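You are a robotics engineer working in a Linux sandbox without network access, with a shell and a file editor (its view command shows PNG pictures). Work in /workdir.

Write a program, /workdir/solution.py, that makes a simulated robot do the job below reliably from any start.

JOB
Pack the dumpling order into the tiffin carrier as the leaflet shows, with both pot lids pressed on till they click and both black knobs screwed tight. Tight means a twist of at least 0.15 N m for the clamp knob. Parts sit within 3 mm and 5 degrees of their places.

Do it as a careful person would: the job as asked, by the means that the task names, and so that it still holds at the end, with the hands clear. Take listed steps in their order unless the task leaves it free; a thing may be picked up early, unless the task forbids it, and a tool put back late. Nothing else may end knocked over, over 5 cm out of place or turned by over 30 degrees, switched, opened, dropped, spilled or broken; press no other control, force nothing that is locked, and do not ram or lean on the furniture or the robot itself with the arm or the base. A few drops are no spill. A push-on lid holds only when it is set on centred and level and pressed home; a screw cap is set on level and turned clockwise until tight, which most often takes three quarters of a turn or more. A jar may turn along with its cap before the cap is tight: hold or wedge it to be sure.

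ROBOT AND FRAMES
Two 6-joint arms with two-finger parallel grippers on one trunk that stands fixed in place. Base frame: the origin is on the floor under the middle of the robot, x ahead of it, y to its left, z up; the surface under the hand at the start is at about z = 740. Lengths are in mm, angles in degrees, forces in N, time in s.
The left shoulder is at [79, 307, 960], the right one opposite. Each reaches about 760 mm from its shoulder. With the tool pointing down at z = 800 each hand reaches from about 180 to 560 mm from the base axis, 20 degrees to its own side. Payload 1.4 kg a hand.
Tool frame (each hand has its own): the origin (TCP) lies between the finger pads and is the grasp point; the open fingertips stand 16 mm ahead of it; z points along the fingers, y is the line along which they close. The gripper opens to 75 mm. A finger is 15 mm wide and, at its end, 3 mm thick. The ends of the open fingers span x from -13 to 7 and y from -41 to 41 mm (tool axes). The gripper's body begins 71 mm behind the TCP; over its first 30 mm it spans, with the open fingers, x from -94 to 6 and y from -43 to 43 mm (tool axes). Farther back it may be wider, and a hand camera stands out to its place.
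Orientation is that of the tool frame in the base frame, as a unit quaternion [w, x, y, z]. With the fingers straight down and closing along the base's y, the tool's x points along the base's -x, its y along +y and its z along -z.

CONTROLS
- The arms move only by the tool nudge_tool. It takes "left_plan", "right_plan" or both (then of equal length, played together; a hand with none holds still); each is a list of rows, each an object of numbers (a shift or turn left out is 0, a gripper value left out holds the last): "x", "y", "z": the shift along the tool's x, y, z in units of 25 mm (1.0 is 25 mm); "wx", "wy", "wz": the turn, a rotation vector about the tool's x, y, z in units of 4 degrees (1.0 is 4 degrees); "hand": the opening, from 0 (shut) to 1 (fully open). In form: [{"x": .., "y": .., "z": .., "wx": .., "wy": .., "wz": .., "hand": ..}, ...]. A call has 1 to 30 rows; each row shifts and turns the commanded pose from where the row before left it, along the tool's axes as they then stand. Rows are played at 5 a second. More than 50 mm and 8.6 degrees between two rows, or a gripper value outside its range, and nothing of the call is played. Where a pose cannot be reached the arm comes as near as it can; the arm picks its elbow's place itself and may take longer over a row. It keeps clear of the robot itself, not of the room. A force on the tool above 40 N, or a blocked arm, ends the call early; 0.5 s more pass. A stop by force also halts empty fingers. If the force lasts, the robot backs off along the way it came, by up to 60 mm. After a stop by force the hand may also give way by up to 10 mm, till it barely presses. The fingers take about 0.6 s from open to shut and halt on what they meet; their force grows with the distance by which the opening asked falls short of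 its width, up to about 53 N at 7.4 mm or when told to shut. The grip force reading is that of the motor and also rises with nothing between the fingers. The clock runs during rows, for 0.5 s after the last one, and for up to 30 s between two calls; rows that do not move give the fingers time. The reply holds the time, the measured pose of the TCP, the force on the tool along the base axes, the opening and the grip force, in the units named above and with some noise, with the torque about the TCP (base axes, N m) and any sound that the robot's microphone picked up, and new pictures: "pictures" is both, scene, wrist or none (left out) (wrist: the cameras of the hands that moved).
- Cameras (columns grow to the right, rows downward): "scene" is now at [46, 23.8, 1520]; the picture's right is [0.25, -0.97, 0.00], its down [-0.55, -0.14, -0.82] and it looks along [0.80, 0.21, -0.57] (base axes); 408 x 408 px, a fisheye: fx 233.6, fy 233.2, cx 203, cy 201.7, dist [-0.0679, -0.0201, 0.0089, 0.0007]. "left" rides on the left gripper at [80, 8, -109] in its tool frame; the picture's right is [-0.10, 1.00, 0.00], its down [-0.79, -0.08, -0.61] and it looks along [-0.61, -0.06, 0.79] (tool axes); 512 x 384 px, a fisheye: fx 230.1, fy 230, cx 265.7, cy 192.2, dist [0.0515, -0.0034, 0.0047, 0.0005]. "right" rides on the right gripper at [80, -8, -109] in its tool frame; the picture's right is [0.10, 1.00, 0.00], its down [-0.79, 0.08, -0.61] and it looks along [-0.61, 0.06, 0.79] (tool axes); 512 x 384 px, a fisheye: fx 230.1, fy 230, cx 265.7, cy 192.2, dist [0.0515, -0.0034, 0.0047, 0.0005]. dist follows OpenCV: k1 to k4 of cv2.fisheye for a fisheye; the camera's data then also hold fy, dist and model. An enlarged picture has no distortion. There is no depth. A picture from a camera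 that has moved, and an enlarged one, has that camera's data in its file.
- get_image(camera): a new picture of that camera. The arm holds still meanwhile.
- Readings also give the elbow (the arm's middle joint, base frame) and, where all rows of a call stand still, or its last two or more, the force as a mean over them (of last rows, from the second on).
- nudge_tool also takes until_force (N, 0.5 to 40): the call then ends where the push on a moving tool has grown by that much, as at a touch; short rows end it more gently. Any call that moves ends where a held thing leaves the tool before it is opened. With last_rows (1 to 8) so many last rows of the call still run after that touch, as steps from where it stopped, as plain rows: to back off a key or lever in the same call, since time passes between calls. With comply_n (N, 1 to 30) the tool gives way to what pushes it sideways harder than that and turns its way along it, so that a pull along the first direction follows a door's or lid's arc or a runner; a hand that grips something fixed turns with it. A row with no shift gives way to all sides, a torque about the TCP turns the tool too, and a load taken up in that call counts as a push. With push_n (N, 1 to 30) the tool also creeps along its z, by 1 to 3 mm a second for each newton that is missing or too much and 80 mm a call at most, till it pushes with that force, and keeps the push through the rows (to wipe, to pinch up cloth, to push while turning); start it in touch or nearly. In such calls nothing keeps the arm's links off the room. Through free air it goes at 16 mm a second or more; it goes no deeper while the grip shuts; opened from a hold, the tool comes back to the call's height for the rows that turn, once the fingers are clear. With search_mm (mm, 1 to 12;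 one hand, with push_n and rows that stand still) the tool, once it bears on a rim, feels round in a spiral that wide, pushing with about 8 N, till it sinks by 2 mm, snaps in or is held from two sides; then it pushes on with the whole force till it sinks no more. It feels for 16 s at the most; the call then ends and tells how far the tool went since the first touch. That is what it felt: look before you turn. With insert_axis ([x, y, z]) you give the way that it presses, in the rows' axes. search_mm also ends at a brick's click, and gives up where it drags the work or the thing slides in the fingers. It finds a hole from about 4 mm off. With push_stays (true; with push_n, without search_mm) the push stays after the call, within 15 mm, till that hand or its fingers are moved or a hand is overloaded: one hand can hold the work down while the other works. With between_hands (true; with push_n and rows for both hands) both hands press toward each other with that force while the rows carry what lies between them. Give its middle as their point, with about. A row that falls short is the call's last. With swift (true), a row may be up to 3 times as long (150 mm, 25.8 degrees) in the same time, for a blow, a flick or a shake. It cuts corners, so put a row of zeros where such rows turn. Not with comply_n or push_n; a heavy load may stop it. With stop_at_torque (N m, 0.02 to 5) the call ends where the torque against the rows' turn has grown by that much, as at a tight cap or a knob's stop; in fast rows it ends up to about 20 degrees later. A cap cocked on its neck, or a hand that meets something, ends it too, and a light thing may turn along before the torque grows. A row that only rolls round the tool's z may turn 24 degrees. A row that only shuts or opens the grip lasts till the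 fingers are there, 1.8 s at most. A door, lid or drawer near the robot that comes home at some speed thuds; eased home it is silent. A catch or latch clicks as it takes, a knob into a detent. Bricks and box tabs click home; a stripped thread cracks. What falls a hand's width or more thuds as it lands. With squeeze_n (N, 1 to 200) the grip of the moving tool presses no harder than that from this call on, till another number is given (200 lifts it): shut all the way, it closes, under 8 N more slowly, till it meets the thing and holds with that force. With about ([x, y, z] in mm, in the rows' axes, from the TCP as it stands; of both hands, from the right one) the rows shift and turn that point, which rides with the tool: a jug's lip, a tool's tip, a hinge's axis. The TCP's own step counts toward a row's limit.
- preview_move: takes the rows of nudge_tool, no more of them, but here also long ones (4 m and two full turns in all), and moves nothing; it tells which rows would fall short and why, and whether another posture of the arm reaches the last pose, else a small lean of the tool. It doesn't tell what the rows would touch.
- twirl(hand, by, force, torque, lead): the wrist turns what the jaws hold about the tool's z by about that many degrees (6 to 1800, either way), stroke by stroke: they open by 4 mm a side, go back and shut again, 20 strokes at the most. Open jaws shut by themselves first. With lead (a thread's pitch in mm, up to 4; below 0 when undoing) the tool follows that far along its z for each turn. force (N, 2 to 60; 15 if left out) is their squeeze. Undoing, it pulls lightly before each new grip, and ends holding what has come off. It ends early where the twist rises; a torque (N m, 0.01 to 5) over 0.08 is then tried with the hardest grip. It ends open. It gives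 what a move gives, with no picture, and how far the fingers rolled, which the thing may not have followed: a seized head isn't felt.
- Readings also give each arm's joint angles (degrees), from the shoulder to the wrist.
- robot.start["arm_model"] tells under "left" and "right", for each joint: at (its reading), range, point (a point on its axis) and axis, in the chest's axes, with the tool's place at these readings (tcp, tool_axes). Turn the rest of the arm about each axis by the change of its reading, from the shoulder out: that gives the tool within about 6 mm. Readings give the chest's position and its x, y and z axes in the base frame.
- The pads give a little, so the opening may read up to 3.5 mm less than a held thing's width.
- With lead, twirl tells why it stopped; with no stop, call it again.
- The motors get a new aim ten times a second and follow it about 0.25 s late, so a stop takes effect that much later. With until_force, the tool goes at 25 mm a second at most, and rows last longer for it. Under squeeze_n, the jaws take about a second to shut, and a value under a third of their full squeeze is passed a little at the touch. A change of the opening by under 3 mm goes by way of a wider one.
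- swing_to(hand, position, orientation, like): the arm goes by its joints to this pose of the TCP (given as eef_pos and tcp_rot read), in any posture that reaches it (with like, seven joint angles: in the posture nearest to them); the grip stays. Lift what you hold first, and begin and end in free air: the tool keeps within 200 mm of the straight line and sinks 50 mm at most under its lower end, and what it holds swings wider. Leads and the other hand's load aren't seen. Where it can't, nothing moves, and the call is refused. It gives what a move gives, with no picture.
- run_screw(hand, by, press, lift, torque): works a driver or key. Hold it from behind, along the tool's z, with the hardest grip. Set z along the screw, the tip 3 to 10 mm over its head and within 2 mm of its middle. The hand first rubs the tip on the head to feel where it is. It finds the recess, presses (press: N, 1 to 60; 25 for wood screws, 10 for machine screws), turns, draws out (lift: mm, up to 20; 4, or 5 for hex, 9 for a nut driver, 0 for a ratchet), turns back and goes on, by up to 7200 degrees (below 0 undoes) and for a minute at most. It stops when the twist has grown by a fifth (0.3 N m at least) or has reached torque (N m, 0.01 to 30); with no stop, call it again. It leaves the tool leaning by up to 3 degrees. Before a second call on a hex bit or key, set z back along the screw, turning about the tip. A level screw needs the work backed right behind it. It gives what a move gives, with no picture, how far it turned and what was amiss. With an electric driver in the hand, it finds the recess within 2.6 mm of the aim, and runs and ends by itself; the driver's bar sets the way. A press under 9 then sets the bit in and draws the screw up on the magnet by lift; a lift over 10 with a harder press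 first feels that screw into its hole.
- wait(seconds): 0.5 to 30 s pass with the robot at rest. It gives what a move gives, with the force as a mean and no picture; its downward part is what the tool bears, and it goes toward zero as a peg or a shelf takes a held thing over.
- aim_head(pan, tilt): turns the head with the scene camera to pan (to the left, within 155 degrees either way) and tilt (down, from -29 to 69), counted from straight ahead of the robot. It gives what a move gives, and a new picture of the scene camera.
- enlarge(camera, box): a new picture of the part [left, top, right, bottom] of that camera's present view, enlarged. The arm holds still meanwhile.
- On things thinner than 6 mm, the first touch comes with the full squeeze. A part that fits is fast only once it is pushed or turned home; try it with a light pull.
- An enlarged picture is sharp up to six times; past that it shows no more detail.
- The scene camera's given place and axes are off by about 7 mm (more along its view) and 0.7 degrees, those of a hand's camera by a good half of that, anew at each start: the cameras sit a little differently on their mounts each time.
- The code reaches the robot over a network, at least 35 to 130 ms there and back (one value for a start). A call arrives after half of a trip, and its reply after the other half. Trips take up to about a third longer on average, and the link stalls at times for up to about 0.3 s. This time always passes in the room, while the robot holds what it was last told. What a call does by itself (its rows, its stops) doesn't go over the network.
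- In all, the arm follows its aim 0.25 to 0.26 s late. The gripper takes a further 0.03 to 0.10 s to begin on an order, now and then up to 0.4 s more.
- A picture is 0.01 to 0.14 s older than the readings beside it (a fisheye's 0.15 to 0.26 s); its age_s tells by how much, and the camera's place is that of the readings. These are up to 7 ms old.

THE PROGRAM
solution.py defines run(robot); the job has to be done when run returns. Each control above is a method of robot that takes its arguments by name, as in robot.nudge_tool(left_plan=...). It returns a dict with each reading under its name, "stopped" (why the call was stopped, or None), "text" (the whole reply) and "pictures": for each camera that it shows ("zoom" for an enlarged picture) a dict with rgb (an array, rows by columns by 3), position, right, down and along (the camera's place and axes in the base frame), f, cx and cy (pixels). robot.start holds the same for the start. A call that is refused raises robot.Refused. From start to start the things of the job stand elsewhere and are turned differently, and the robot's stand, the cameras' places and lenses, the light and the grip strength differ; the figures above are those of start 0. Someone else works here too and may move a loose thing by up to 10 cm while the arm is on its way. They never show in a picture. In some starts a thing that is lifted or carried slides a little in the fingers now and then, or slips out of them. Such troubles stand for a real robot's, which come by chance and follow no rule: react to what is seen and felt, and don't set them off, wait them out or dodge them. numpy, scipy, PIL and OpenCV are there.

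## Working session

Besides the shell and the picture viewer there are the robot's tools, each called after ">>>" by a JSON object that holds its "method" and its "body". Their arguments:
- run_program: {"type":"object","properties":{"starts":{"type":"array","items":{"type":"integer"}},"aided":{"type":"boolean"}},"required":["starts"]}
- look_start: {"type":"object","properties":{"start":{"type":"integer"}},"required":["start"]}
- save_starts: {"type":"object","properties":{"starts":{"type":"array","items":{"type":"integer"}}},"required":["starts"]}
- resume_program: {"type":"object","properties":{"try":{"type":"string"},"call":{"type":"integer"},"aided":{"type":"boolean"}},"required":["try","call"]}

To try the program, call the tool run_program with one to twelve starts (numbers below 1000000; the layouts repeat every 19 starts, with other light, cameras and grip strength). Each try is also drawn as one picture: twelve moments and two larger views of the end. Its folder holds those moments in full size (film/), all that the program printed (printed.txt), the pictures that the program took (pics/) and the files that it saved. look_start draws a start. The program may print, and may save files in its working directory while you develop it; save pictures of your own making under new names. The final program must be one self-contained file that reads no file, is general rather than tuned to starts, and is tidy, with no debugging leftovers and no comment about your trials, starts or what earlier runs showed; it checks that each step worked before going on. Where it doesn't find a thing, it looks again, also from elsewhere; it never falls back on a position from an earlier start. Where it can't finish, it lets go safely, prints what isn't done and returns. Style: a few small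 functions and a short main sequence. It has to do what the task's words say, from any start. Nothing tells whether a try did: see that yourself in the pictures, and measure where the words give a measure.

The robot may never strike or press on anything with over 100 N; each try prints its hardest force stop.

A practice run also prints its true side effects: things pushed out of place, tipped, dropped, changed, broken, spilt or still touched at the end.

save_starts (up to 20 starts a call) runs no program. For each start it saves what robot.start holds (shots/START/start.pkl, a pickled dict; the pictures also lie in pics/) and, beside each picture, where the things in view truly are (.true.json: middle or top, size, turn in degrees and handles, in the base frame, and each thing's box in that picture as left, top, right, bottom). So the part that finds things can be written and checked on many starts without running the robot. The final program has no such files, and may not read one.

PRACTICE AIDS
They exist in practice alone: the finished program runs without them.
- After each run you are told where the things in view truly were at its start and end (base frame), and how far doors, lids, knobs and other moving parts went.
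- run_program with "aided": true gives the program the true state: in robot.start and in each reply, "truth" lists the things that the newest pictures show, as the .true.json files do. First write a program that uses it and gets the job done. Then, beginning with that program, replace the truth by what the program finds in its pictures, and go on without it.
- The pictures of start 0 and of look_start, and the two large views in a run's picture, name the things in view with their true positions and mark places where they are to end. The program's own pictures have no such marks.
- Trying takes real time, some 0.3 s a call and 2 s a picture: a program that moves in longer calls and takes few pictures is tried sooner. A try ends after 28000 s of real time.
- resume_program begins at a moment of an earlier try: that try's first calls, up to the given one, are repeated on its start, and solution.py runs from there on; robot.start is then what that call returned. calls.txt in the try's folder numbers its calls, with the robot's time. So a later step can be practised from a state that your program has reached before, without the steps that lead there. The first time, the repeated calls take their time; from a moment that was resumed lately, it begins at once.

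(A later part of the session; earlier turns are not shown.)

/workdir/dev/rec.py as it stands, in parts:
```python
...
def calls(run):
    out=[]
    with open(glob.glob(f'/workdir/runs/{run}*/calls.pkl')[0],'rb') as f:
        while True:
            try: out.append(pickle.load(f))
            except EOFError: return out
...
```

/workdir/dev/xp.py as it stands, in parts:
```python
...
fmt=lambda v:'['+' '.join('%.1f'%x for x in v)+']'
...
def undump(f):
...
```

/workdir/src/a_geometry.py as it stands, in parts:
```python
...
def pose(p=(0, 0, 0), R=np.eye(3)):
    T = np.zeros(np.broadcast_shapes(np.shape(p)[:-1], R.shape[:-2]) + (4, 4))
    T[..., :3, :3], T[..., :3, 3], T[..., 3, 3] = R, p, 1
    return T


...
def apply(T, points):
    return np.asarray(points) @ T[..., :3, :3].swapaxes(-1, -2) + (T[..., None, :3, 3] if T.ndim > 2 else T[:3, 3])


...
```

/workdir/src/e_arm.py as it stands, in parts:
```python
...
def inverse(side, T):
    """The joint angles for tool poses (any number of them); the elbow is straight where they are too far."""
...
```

View /workdir/pics/a.png

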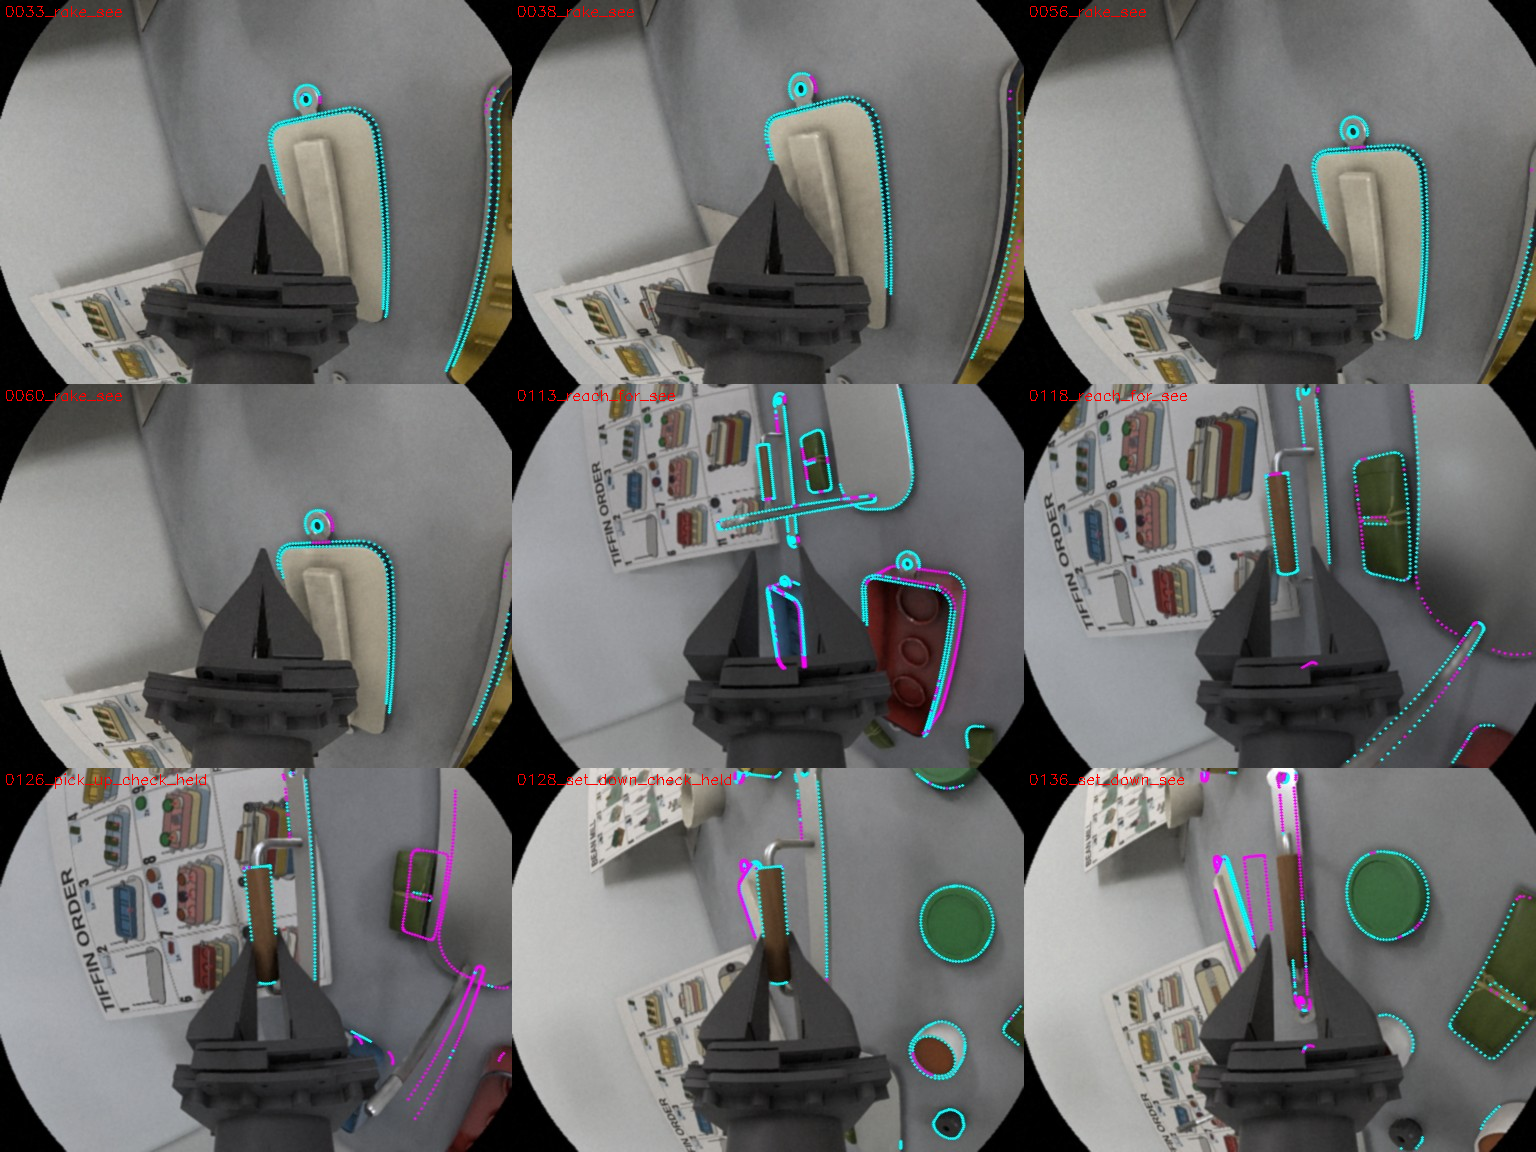

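```bash
cd /workdir/dev; export OMP_NUM_THREADS=1 OPENBLAS_NUM_THREADS=1; cat > cm.py <<'E'
from load import *
def track(run):
    """yields n, side, commanded pose, read pose, reply"""
    cmd={}
    def rd(r,s): w,x,y,z=r[s+'_tcp_rot']; return pose(r[s+'_eef_pos'],Rotation.from_quat([x,y,z,w]).as_matrix())
    for n,name,k,r,dt in calls(run):
        if not cmd: cmd={s:rd(r,s) for s in SIDES}
        if name=='swing_to': w,x,y,z=k['orientation']; cmd[k['hand']]=pose(k['position'],Rotation.from_quat([x,y,z,w]).as_matrix())
        for s in SIDES:
            if s+'_plan' in k:
                for ro in k[s+'_plan']: cmd[s]=cmd[s]@pose([25*ro.get(a,0) for a in 'xyz'],rot([4.*ro.get('w'+a,0) for a in 'xyz']))
                yield n,s,cmd[s],rd(r,s),r
                if r['stopped']: cmd[s]=rd(r,s)
if __name__=='__main__':
    for n,s,c,m,r in track(sys.argv[1]):
        if int(sys.argv[2])<=n<=int(sys.argv[3]): print(n,s[0],fmt(m[:3,3]),'cmd-read',fmt(gap(m,c)[:3]),'dq',fmt(inverse(s,c)-inverse(s,m)),'q',fmt(inverse(s,m)),'F',r[s+'_wrist_force'],r[s+'_gripper_width'])
E
python3 cm.py 024_start16 30 136; python3 - <<'E'
from load import *
for n in (113,118,126):
    views,things,hid,hand=undump(glob.glob(f'/workdir/runs/024_start16/{n:04d}*.look')[0])
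    f=[t for t in things if t.kind=='frame'][0]
    for x in (-96,96):
        print(n,x,[fmt(p) for p in apply(inv(hand.T)@f.T,[(x,0,z) for z in (150,120,90,60)])])
E
```

```text
30 r [371.4 -298.5 1268.7] cmd-read [-1.7 -1.6 1.1] dq [-0.5 -0.6 0.6 -0.5 0.3 0.1] q [0.4 -24.9 84.8 45.3 -0.2 0.1] F [-0.1, 0.4, -0.8] 74.9
31 r [727.0 -343.8 796.3] cmd-read [-0.4 -0.1 -2.8] dq [0.0 0.8 -1.0 0.6 -0.2 -0.2] q [5.3 80.6 33.1 22.4 -24.5 -64.1] F [-2.1, 0.1, 0.4] 0.0
32 r [727.1 -343.8 796.4] cmd-read [-0.5 -0.1 -2.9] dq [0.0 0.7 -0.9 0.5 -0.2 -0.2] q [5.3 80.6 32.9 22.5 -24.5 -64.1] F [-0.3, 0.2, -0.5] 0.0
34 r [732.3 -340.6 781.4] cmd-read [3.3 2.4 3.4] dq [0.2 0.4 -0.9 -0.5 -0.3 -0.3] q [5.5 85.5 26.6 23.4 -24.5 -63.6] F [-2.7, 0.1, 0.1] 0.0
35 r [736.5 -338.5 789.1] cmd-read [1.6 2.1 -0.0] dq [0.2 0.9 -1.4 0.2 -0.3 -0.2] q [5.6 85.0 26.5 22.7 -24.3 -63.9] F [-5.6, -0.6, 0.7] 0.0
36 r [728.6 -338.5 774.9] cmd-read [8.9 2.2 12.9] dq [0.0 1.0 -4.0 0.7 0.4 0.0] q [5.8 85.1 28.8 22.4 -25.1 -64.0] F [-14.8, -1.7, 2.6] 0.0
37 r [734.7 -336.6 782.1] cmd-read [5.9 0.3 11.6] dq [-0.0 0.5 -2.6 0.5 -0.0 -0.2] q [5.8 85.8 26.0 23.0 -24.3 -63.7] F [-4.3, -0.8, 0.3] 0.0
39 r [729.3 -338.6 770.4] cmd-read [-10.4 -0.7 -39.6] dq [-1.2 7.8 -12.7 11.5 5.8 3.2] q [6.9 86.2 31.1 16.3 -30.2 -66.4] F [1.0, 1.0, 0.1] 0.0
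40 r [728.7 -337.3 768.6] cmd-read [0.6 -1.3 1.8] dq [0.1 -1.0 2.7 -2.9 -0.8 -0.6] q [6.8 87.2 28.4 19.2 -29.4 -65.8] F [4.0, 0.2, -0.5] 8.0
41 r [715.1 -318.3 816.5] cmd-read [-5.0 1.3 -10.4] dq [0.5 0.3 2.4 -2.4 -1.5 -0.7] q [8.5 72.5 47.4 13.8 -29.1 -63.2] F [3.1, 0.5, -0.8] 8.0
42 r [368.0 -312.2 1287.0] cmd-read [-0.9 13.7 -7.3] dq [5.9 -1.3 2.6 -1.2 -6.2 0.2] q [-6.0 -23.7 80.4 47.1 6.9 0.0] F [0.3, 0.0, 1.2] 8.0
54 r [733.8 -372.0 797.3] cmd-read [1.7 -0.3 -0.1] dq [-0.1 1.2 -2.7 1.6 0.3 -0.1] q [2.4 81.2 32.3 20.4 -22.3 -66.1] F [-3.6, 0.3, 0.3] 0.0
55 r [735.2 -371.9 800.2] cmd-read [0.3 -0.4 -3.0] dq [-0.1 1.5 -2.9 2.0 0.3 -0.1] q [2.4 80.9 32.5 19.9 -22.3 -66.1] F [-4.2, -1.1, 0.4] 0.0
57 r [733.8 -376.6 786.4] cmd-read [-0.6 -0.4 -2.1] dq [-0.1 -0.1 0.6 -0.2 0.4 -0.3] q [2.0 81.8 34.0 17.5 -22.1 -66.2] F [-1.2, -0.5, 0.7] 0.0
58 r [732.9 -375.4 789.5] cmd-read [-1.0 -1.1 -5.0] dq [-0.2 0.3 0.2 -0.2 0.4 -0.2] q [2.1 80.8 35.1 17.5 -22.0 -66.4] F [-2.0, -0.3, 0.3] 0.0
59 r [732.2 -375.5 788.4] cmd-read [-0.6 -1.2 -5.4] dq [-0.1 0.6 -0.2 -0.2 0.2 -0.1] q [2.0 80.7 35.4 17.5 -21.8 -66.4] F [0.2, -0.7, 0.8] 0.0
61 r [730.8 -376.9 768.4] cmd-read [-3.8 -0.9 -7.4] dq [-0.1 0.2 0.7 0.3 0.3 0.0] q [2.1 83.2 35.3 15.1 -22.6 -66.5] F [0.7, 0.3, 1.4] 0.0
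62 r [701.3 -356.8 778.0] cmd-read [-7.0 2.3 -8.2] dq [0.2 -0.1 1.1 0.9 0.1 0.4] q [4.2 70.5 60.3 1.9 -23.9 -64.8] F [3.1, -0.3, 1.0] 0.0
63 r [696.0 -356.9 813.8] cmd-read [0.8 0.8 5.3] dq [0.1 -0.5 0.1 -0.0 -0.2 -0.2] q [4.2 64.9 62.1 6.6 -23.8 -64.8] F [0.4, 0.4, -0.3] 0.0
64 r [367.4 -299.5 1264.8] cmd-read [0.5 -0.0 -0.3] dq [-0.2 0.0 0.1 -0.2 0.3 0.3] q [0.1 -25.8 85.9 45.5 0.1 -0.2] F [-0.4, 0.6, 0.6] 0.0
75 r [528.4 -295.4 808.2] cmd-read [-0.7 0.5 -4.1] dq [0.1 0.6 -0.1 0.0 -0.1 -0.5] q [5.7 48.4 75.5 52.0 0.5 -83.4] F [0.0, -0.8, 0.2] 17.9
77 r [524.7 -297.1 792.9] cmd-read [0.0 1.2 -3.0] dq [0.1 0.3 0.2 -0.5 0.1 0.0] q [5.6 49.8 76.6 50.6 0.4 -84.1] F [-0.6, 0.3, 0.4] 17.9
78 r [531.9 -298.0 798.0] cmd-read [-2.5 1.5 -5.9] dq [0.1 0.5 0.4 -0.3 0.3 -0.0] q [5.6 49.7 75.7 50.1 -0.1 -83.9] F [-0.3, 0.1, 0.8] 17.9
79 r [529.8 -298.2 796.4] cmd-read [-1.2 1.8 -5.5] dq [0.1 0.8 -0.1 -0.1 0.3 -0.0] q [5.5 49.6 76.3 49.9 0.1 -83.9] F [-0.2, 0.7, -0.3] 17.9
81 r [528.9 -297.9 768.2] cmd-read [-0.2 1.4 -3.6] dq [0.1 0.7 -0.5 0.2 0.3 -0.0] q [5.6 52.3 78.0 45.5 0.1 -83.8] F [0.8, -0.6, 0.1] 17.9
82 r [529.9 -297.7 768.4] cmd-read [-0.2 1.3 -3.3] dq [0.1 0.5 -0.2 -0.1 0.0 -0.1] q [5.5 52.7 77.2 46.2 0.3 -83.8] F [-1.0, 0.0, 0.2] 17.9
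83 r [530.0 -297.4 768.4] cmd-read [-0.3 1.0 -3.3] dq [0.1 0.5 -0.1 -0.1 0.0 0.0] q [5.5 52.7 77.2 46.2 0.3 -83.9] F [0.6, -1.2, 1.2] 2.6
84 r [525.7 -297.4 796.2] cmd-read [7.8 1.2 10.8] dq [0.2 -0.8 -1.1 0.1 -0.5 0.0] q [5.4 49.8 75.7 51.5 0.8 -83.9] F [-0.1, 0.1, -2.2] 2.6
86 r [491.3 -444.2 798.1] cmd-read [2.2 -3.8 3.7] dq [-0.2 0.1 -1.1 0.5 -0.5 0.3] q [-15.4 53.8 67.4 54.4 -0.6 -30.5] F [0.0, 0.2, -1.0] 2.6
88 r [487.6 -448.8 775.6] cmd-read [1.6 -3.2 1.4] dq [-0.1 0.4 -1.0 0.5 -0.7 0.3] q [-16.1 54.7 71.1 49.4 -0.5 -31.1] F [-0.2, 0.1, -0.9] 2.6
89 r [488.6 -449.6 768.4] cmd-read [0.9 -2.3 -1.4] dq [-0.0 0.5 -0.6 0.1 -0.8 0.4] q [-16.2 55.6 71.1 48.3 -0.5 -31.2] F [0.6, 0.2, 0.2] 2.6
90 r [488.5 -449.7 768.4] cmd-read [1.0 -2.2 -1.4] dq [0.0 0.6 -0.7 0.1 -0.8 0.4] q [-16.2 55.6 71.1 48.3 -0.5 -31.2] F [-1.3, 0.9, -1.1] 11.5
91 r [487.9 -450.3 809.7] cmd-read [1.7 -2.5 5.0] dq [-0.1 -0.4 -0.5 0.3 -0.5 0.3] q [-16.3 51.6 68.8 54.5 -0.5 -31.3] F [0.5, 0.4, -0.5] 11.5
93 r [467.8 43.3 802.1] cmd-read [0.2 -0.6 -1.1] dq [0.0 0.7 -1.1 1.0 -0.3 0.1] q [41.6 57.5 59.9 45.1 -15.8 48.0] F [-0.2, -1.3, -0.4] 38.7
95 r [467.0 46.4 796.9] cmd-read [0.2 -0.2 -3.3] dq [0.1 0.7 -0.6 0.3 -0.3 0.0] q [41.7 57.9 60.3 43.9 -15.3 47.6] F [0.7, 0.4, 0.2] 38.7
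97 r [478.0 47.1 774.8] cmd-read [2.2 -0.1 -2.4] dq [-0.1 0.7 -0.9 0.2 -0.1 -0.2] q [40.9 61.8 58.1 41.6 -14.8 46.1] F [-1.7, 0.1, -0.9] 38.7
98 r [477.1 46.2 774.0] cmd-read [-0.1 -2.4 -6.2] dq [-0.2 1.2 -1.0 0.7 0.1 -0.2] q [41.0 61.6 58.7 41.3 -15.0 46.1] F [0.3, 0.4, 1.3] 38.7
99 r [475.5 45.3 769.8] cmd-read [1.5 -1.5 -2.0] dq [-0.2 0.5 -0.6 0.3 -0.1 -0.1] q [41.0 62.2 58.3 41.7 -14.8 45.9] F [0.9, 1.1, 1.5] 22.7
100 r [476.6 45.5 803.2] cmd-read [3.2 0.4 7.9] dq [-0.2 -0.8 -0.1 -0.0 -0.0 -0.1] q [41.0 60.0 54.7 47.5 -14.9 45.9] F [-1.4, -0.5, -0.1] 22.7
102 r [423.5 -161.9 800.6] cmd-read [1.5 0.8 -2.1] dq [-0.0 0.5 -0.1 -0.6 0.1 0.1] q [18.8 23.9 121.5 7.6 10.8 -24.0] F [-0.9, 0.3, 0.7] 22.7
104 r [422.7 -161.8 781.1] cmd-read [0.8 -0.1 -2.9] dq [-0.2 0.6 -0.1 -0.5 0.3 -0.2] q [18.7 26.5 124.0 1.6 11.2 -23.7] F [0.7, -0.3, -0.4] 22.7
105 r [425.3 -160.2 779.7] cmd-read [0.4 -0.1 -1.8] dq [-0.1 0.5 -0.3 0.1 0.2 -0.1] q [18.6 27.1 123.6 1.0 11.6 -23.8] F [-0.6, 0.0, 0.3] 22.7
106 r [425.0 -160.1 770.6] cmd-read [0.8 -0.1 -2.7] dq [-0.1 0.6 -0.2 -0.3 0.2 -0.1] q [18.6 28.7 123.9 -0.7 11.6 -23.9] F [-0.2, -0.5, -0.1] 22.7
107 r [424.9 -159.8 770.5] cmd-read [0.9 -0.4 -2.6] dq [-0.1 0.6 -0.4 -0.0 0.1 -0.1] q [18.6 28.7 124.1 -1.0 11.8 -23.9] F [0.2, -0.2, 0.1] 32.6
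108 r [413.5 -171.0 799.4] cmd-read [0.2 -0.5 0.6] dq [-0.2 -0.1 0.1 -0.0 0.4 -0.4] q [17.5 21.5 126.1 4.4 12.1 -24.8] F [0.7, 0.3, 0.4] 32.6
110 r [370.0 -300.8 1272.5] cmd-read [-1.8 -0.7 1.1] dq [0.1 -0.3 0.0 0.1 -0.6 0.2] q [-0.3 -25.1 84.5 45.1 0.3 -0.1] F [0.8, 0.9, 0.7] 32.6
111 l [596.9 109.3 868.5] cmd-read [4.3 -3.5 4.5] dq [-0.5 0.2 -0.7 -0.5 0.9 -0.5] q [-12.6 39.0 108.0 -22.9 -9.1 -99.0] F [-0.7, -0.3, 0.4] 28.2
112 l [596.9 109.3 868.6] cmd-read [4.3 -3.5 4.4] dq [-0.5 0.2 -0.7 -0.5 0.9 -0.5] q [-12.6 39.0 108.0 -22.9 -9.1 -99.0] F [0.1, -1.0, -0.6] 28.2
114 l [711.7 57.1 794.7] cmd-read [2.5 -3.9 -1.6] dq [-0.5 0.9 -1.6 0.5 1.0 -0.2] q [-15.1 72.8 60.8 -11.4 -7.6 -100.7] F [-1.3, 1.1, 0.0] 28.2
115 l [713.5 55.9 792.1] cmd-read [2.8 -4.2 1.4] dq [-0.5 0.6 -1.1 -0.2 1.0 -0.5] q [-15.3 73.6 59.2 -10.0 -6.9 -100.5] F [-1.5, 1.0, 1.3] 28.2
116 l [714.4 55.4 794.2] cmd-read [2.3 -4.0 0.7] dq [-0.4 0.7 -1.0 -0.3 0.6 -0.7] q [-15.4 73.5 59.1 -10.1 -6.5 -100.4] F [-2.2, 1.1, 1.8] 28.2
119 l [735.2 46.5 788.8] cmd-read [-0.2 -5.2 -7.0] dq [-0.5 1.8 -2.7 1.5 0.5 -0.1] q [-15.5 81.6 44.4 -4.5 -7.2 -101.1] F [-3.2, 2.5, 1.4] 28.2
120 l [734.9 46.1 786.9] cmd-read [1.1 -5.1 -6.6] dq [-0.5 2.1 -3.1 1.2 0.8 -0.2] q [-15.5 82.0 43.9 -4.2 -7.4 -100.8] F [-3.7, 2.4, 2.2] 28.2
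121 l [736.4 45.8 784.9] cmd-read [-0.1 -4.6 -7.6] dq [-0.5 1.9 -2.7 1.4 0.7 -0.4] q [-15.6 82.7 42.7 -3.8 -7.0 -100.7] F [-3.3, 2.3, 2.2] 28.2
122 l [736.8 45.5 784.1] cmd-read [-0.5 -4.3 -6.8] dq [-0.5 1.5 -2.1 1.2 0.9 -0.1] q [-15.6 83.1 42.1 -3.7 -7.2 -100.9] F [-1.5, 1.6, 1.1] 14.4
123 l [729.4 47.4 871.5] cmd-read [7.8 -6.3 27.4] dq [-0.3 -0.3 -2.9 -0.3 -0.0 -0.6] q [-15.8 70.6 43.8 10.9 -6.3 -100.4] F [2.0, 0.1, -1.1] 14.4
127 l [553.1 -238.4 837.2] cmd-read [7.0 -5.0 16.5] dq [0.1 0.7 -2.9 -0.5 0.0 -0.5] q [-43.4 77.4 40.5 4.6 -3.2 -103.3] F [0.5, 0.1, -0.9] 14.4
129 l [561.1 -234.8 788.3] cmd-read [7.0 -8.9 21.6] dq [-0.1 1.8 -6.3 1.7 0.0 -0.2] q [-42.5 85.8 35.7 0.0 -4.4 -103.7] F [0.3, -0.8, -1.2] 14.4
130 l [559.9 -234.2 787.7] cmd-read [6.3 -6.7 12.6] dq [-0.1 2.4 -6.4 2.0 0.4 -0.2] q [-42.4 86.1 34.5 1.8 -5.3 -103.4] F [-1.4, 1.8, 0.3] 14.4
131 l [560.0 -233.9 787.5] cmd-read [5.3 -5.3 6.1] dq [-0.1 3.0 -6.7 2.6 0.4 -0.2] q [-42.3 85.9 34.8 1.6 -5.2 -103.3] F [-1.6, 1.1, 0.4] 14.4
132 l [561.5 -234.7 787.0] cmd-read [2.4 -2.6 -1.0] dq [-0.1 2.5 -4.8 2.3 0.5 -0.2] q [-42.3 86.9 33.0 2.3 -5.2 -103.3] F [-1.2, 0.7, 0.6] 14.4
133 l [563.1 -236.5 786.7] cmd-read [0.5 -0.7 -10.8] dq [-0.1 3.6 -6.0 3.5 0.3 -0.2] q [-42.4 87.7 32.5 0.9 -5.0 -103.3] F [-1.6, 2.1, 2.3] 14.4
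134 l [562.6 -235.8 780.4] cmd-read [1.0 -1.4 -4.5] dq [-0.1 2.6 -5.0 3.0 0.4 -0.2] q [-42.4 88.7 31.4 1.4 -5.1 -103.4] F [0.3, -0.7, 0.5] 24.3
135 l [533.8 -207.2 788.5] cmd-read [7.4 -4.0 14.4] dq [0.2 -0.1 -2.3 1.0 0.1 0.4] q [-42.1 72.9 61.9 -11.9 -5.7 -103.4] F [0.4, -0.5, -0.4] 24.3
113 -96 ['[213.1 -39.6 64.9]', '[208.8 -15.2 81.9]', '[204.5 9.1 98.8]', '[200.3 33.5 115.8]']
113 96 ['[31.6 -28.5 3.2]', '[27.3 -4.2 20.2]', '[23.1 20.2 37.2]', '[18.8 44.6 54.1]']
118 -96 ['[205.8 -32.7 -87.0]', '[201.8 -7.9 -70.6]', '[197.8 16.8 -54.1]', '[193.8 41.6 -37.6]']
118 96 ['[20.4 -29.4 -137.1]', '[16.4 -4.6 -120.6]', '[12.4 20.1 -104.2]', '[8.4 44.9 -87.7]']
126 -96 ['[191.7 51.4 -66.0]', '[187.5 75.3 -48.4]', '[183.2 99.1 -30.7]', '[179.0 123.0 -13.0]']
126 96 ['[2.9 42.8 -99.8]', '[-1.3 66.7 -82.1]', '[-5.6 90.5 -64.4]', '[-9.8 114.4 -46.7]']
```

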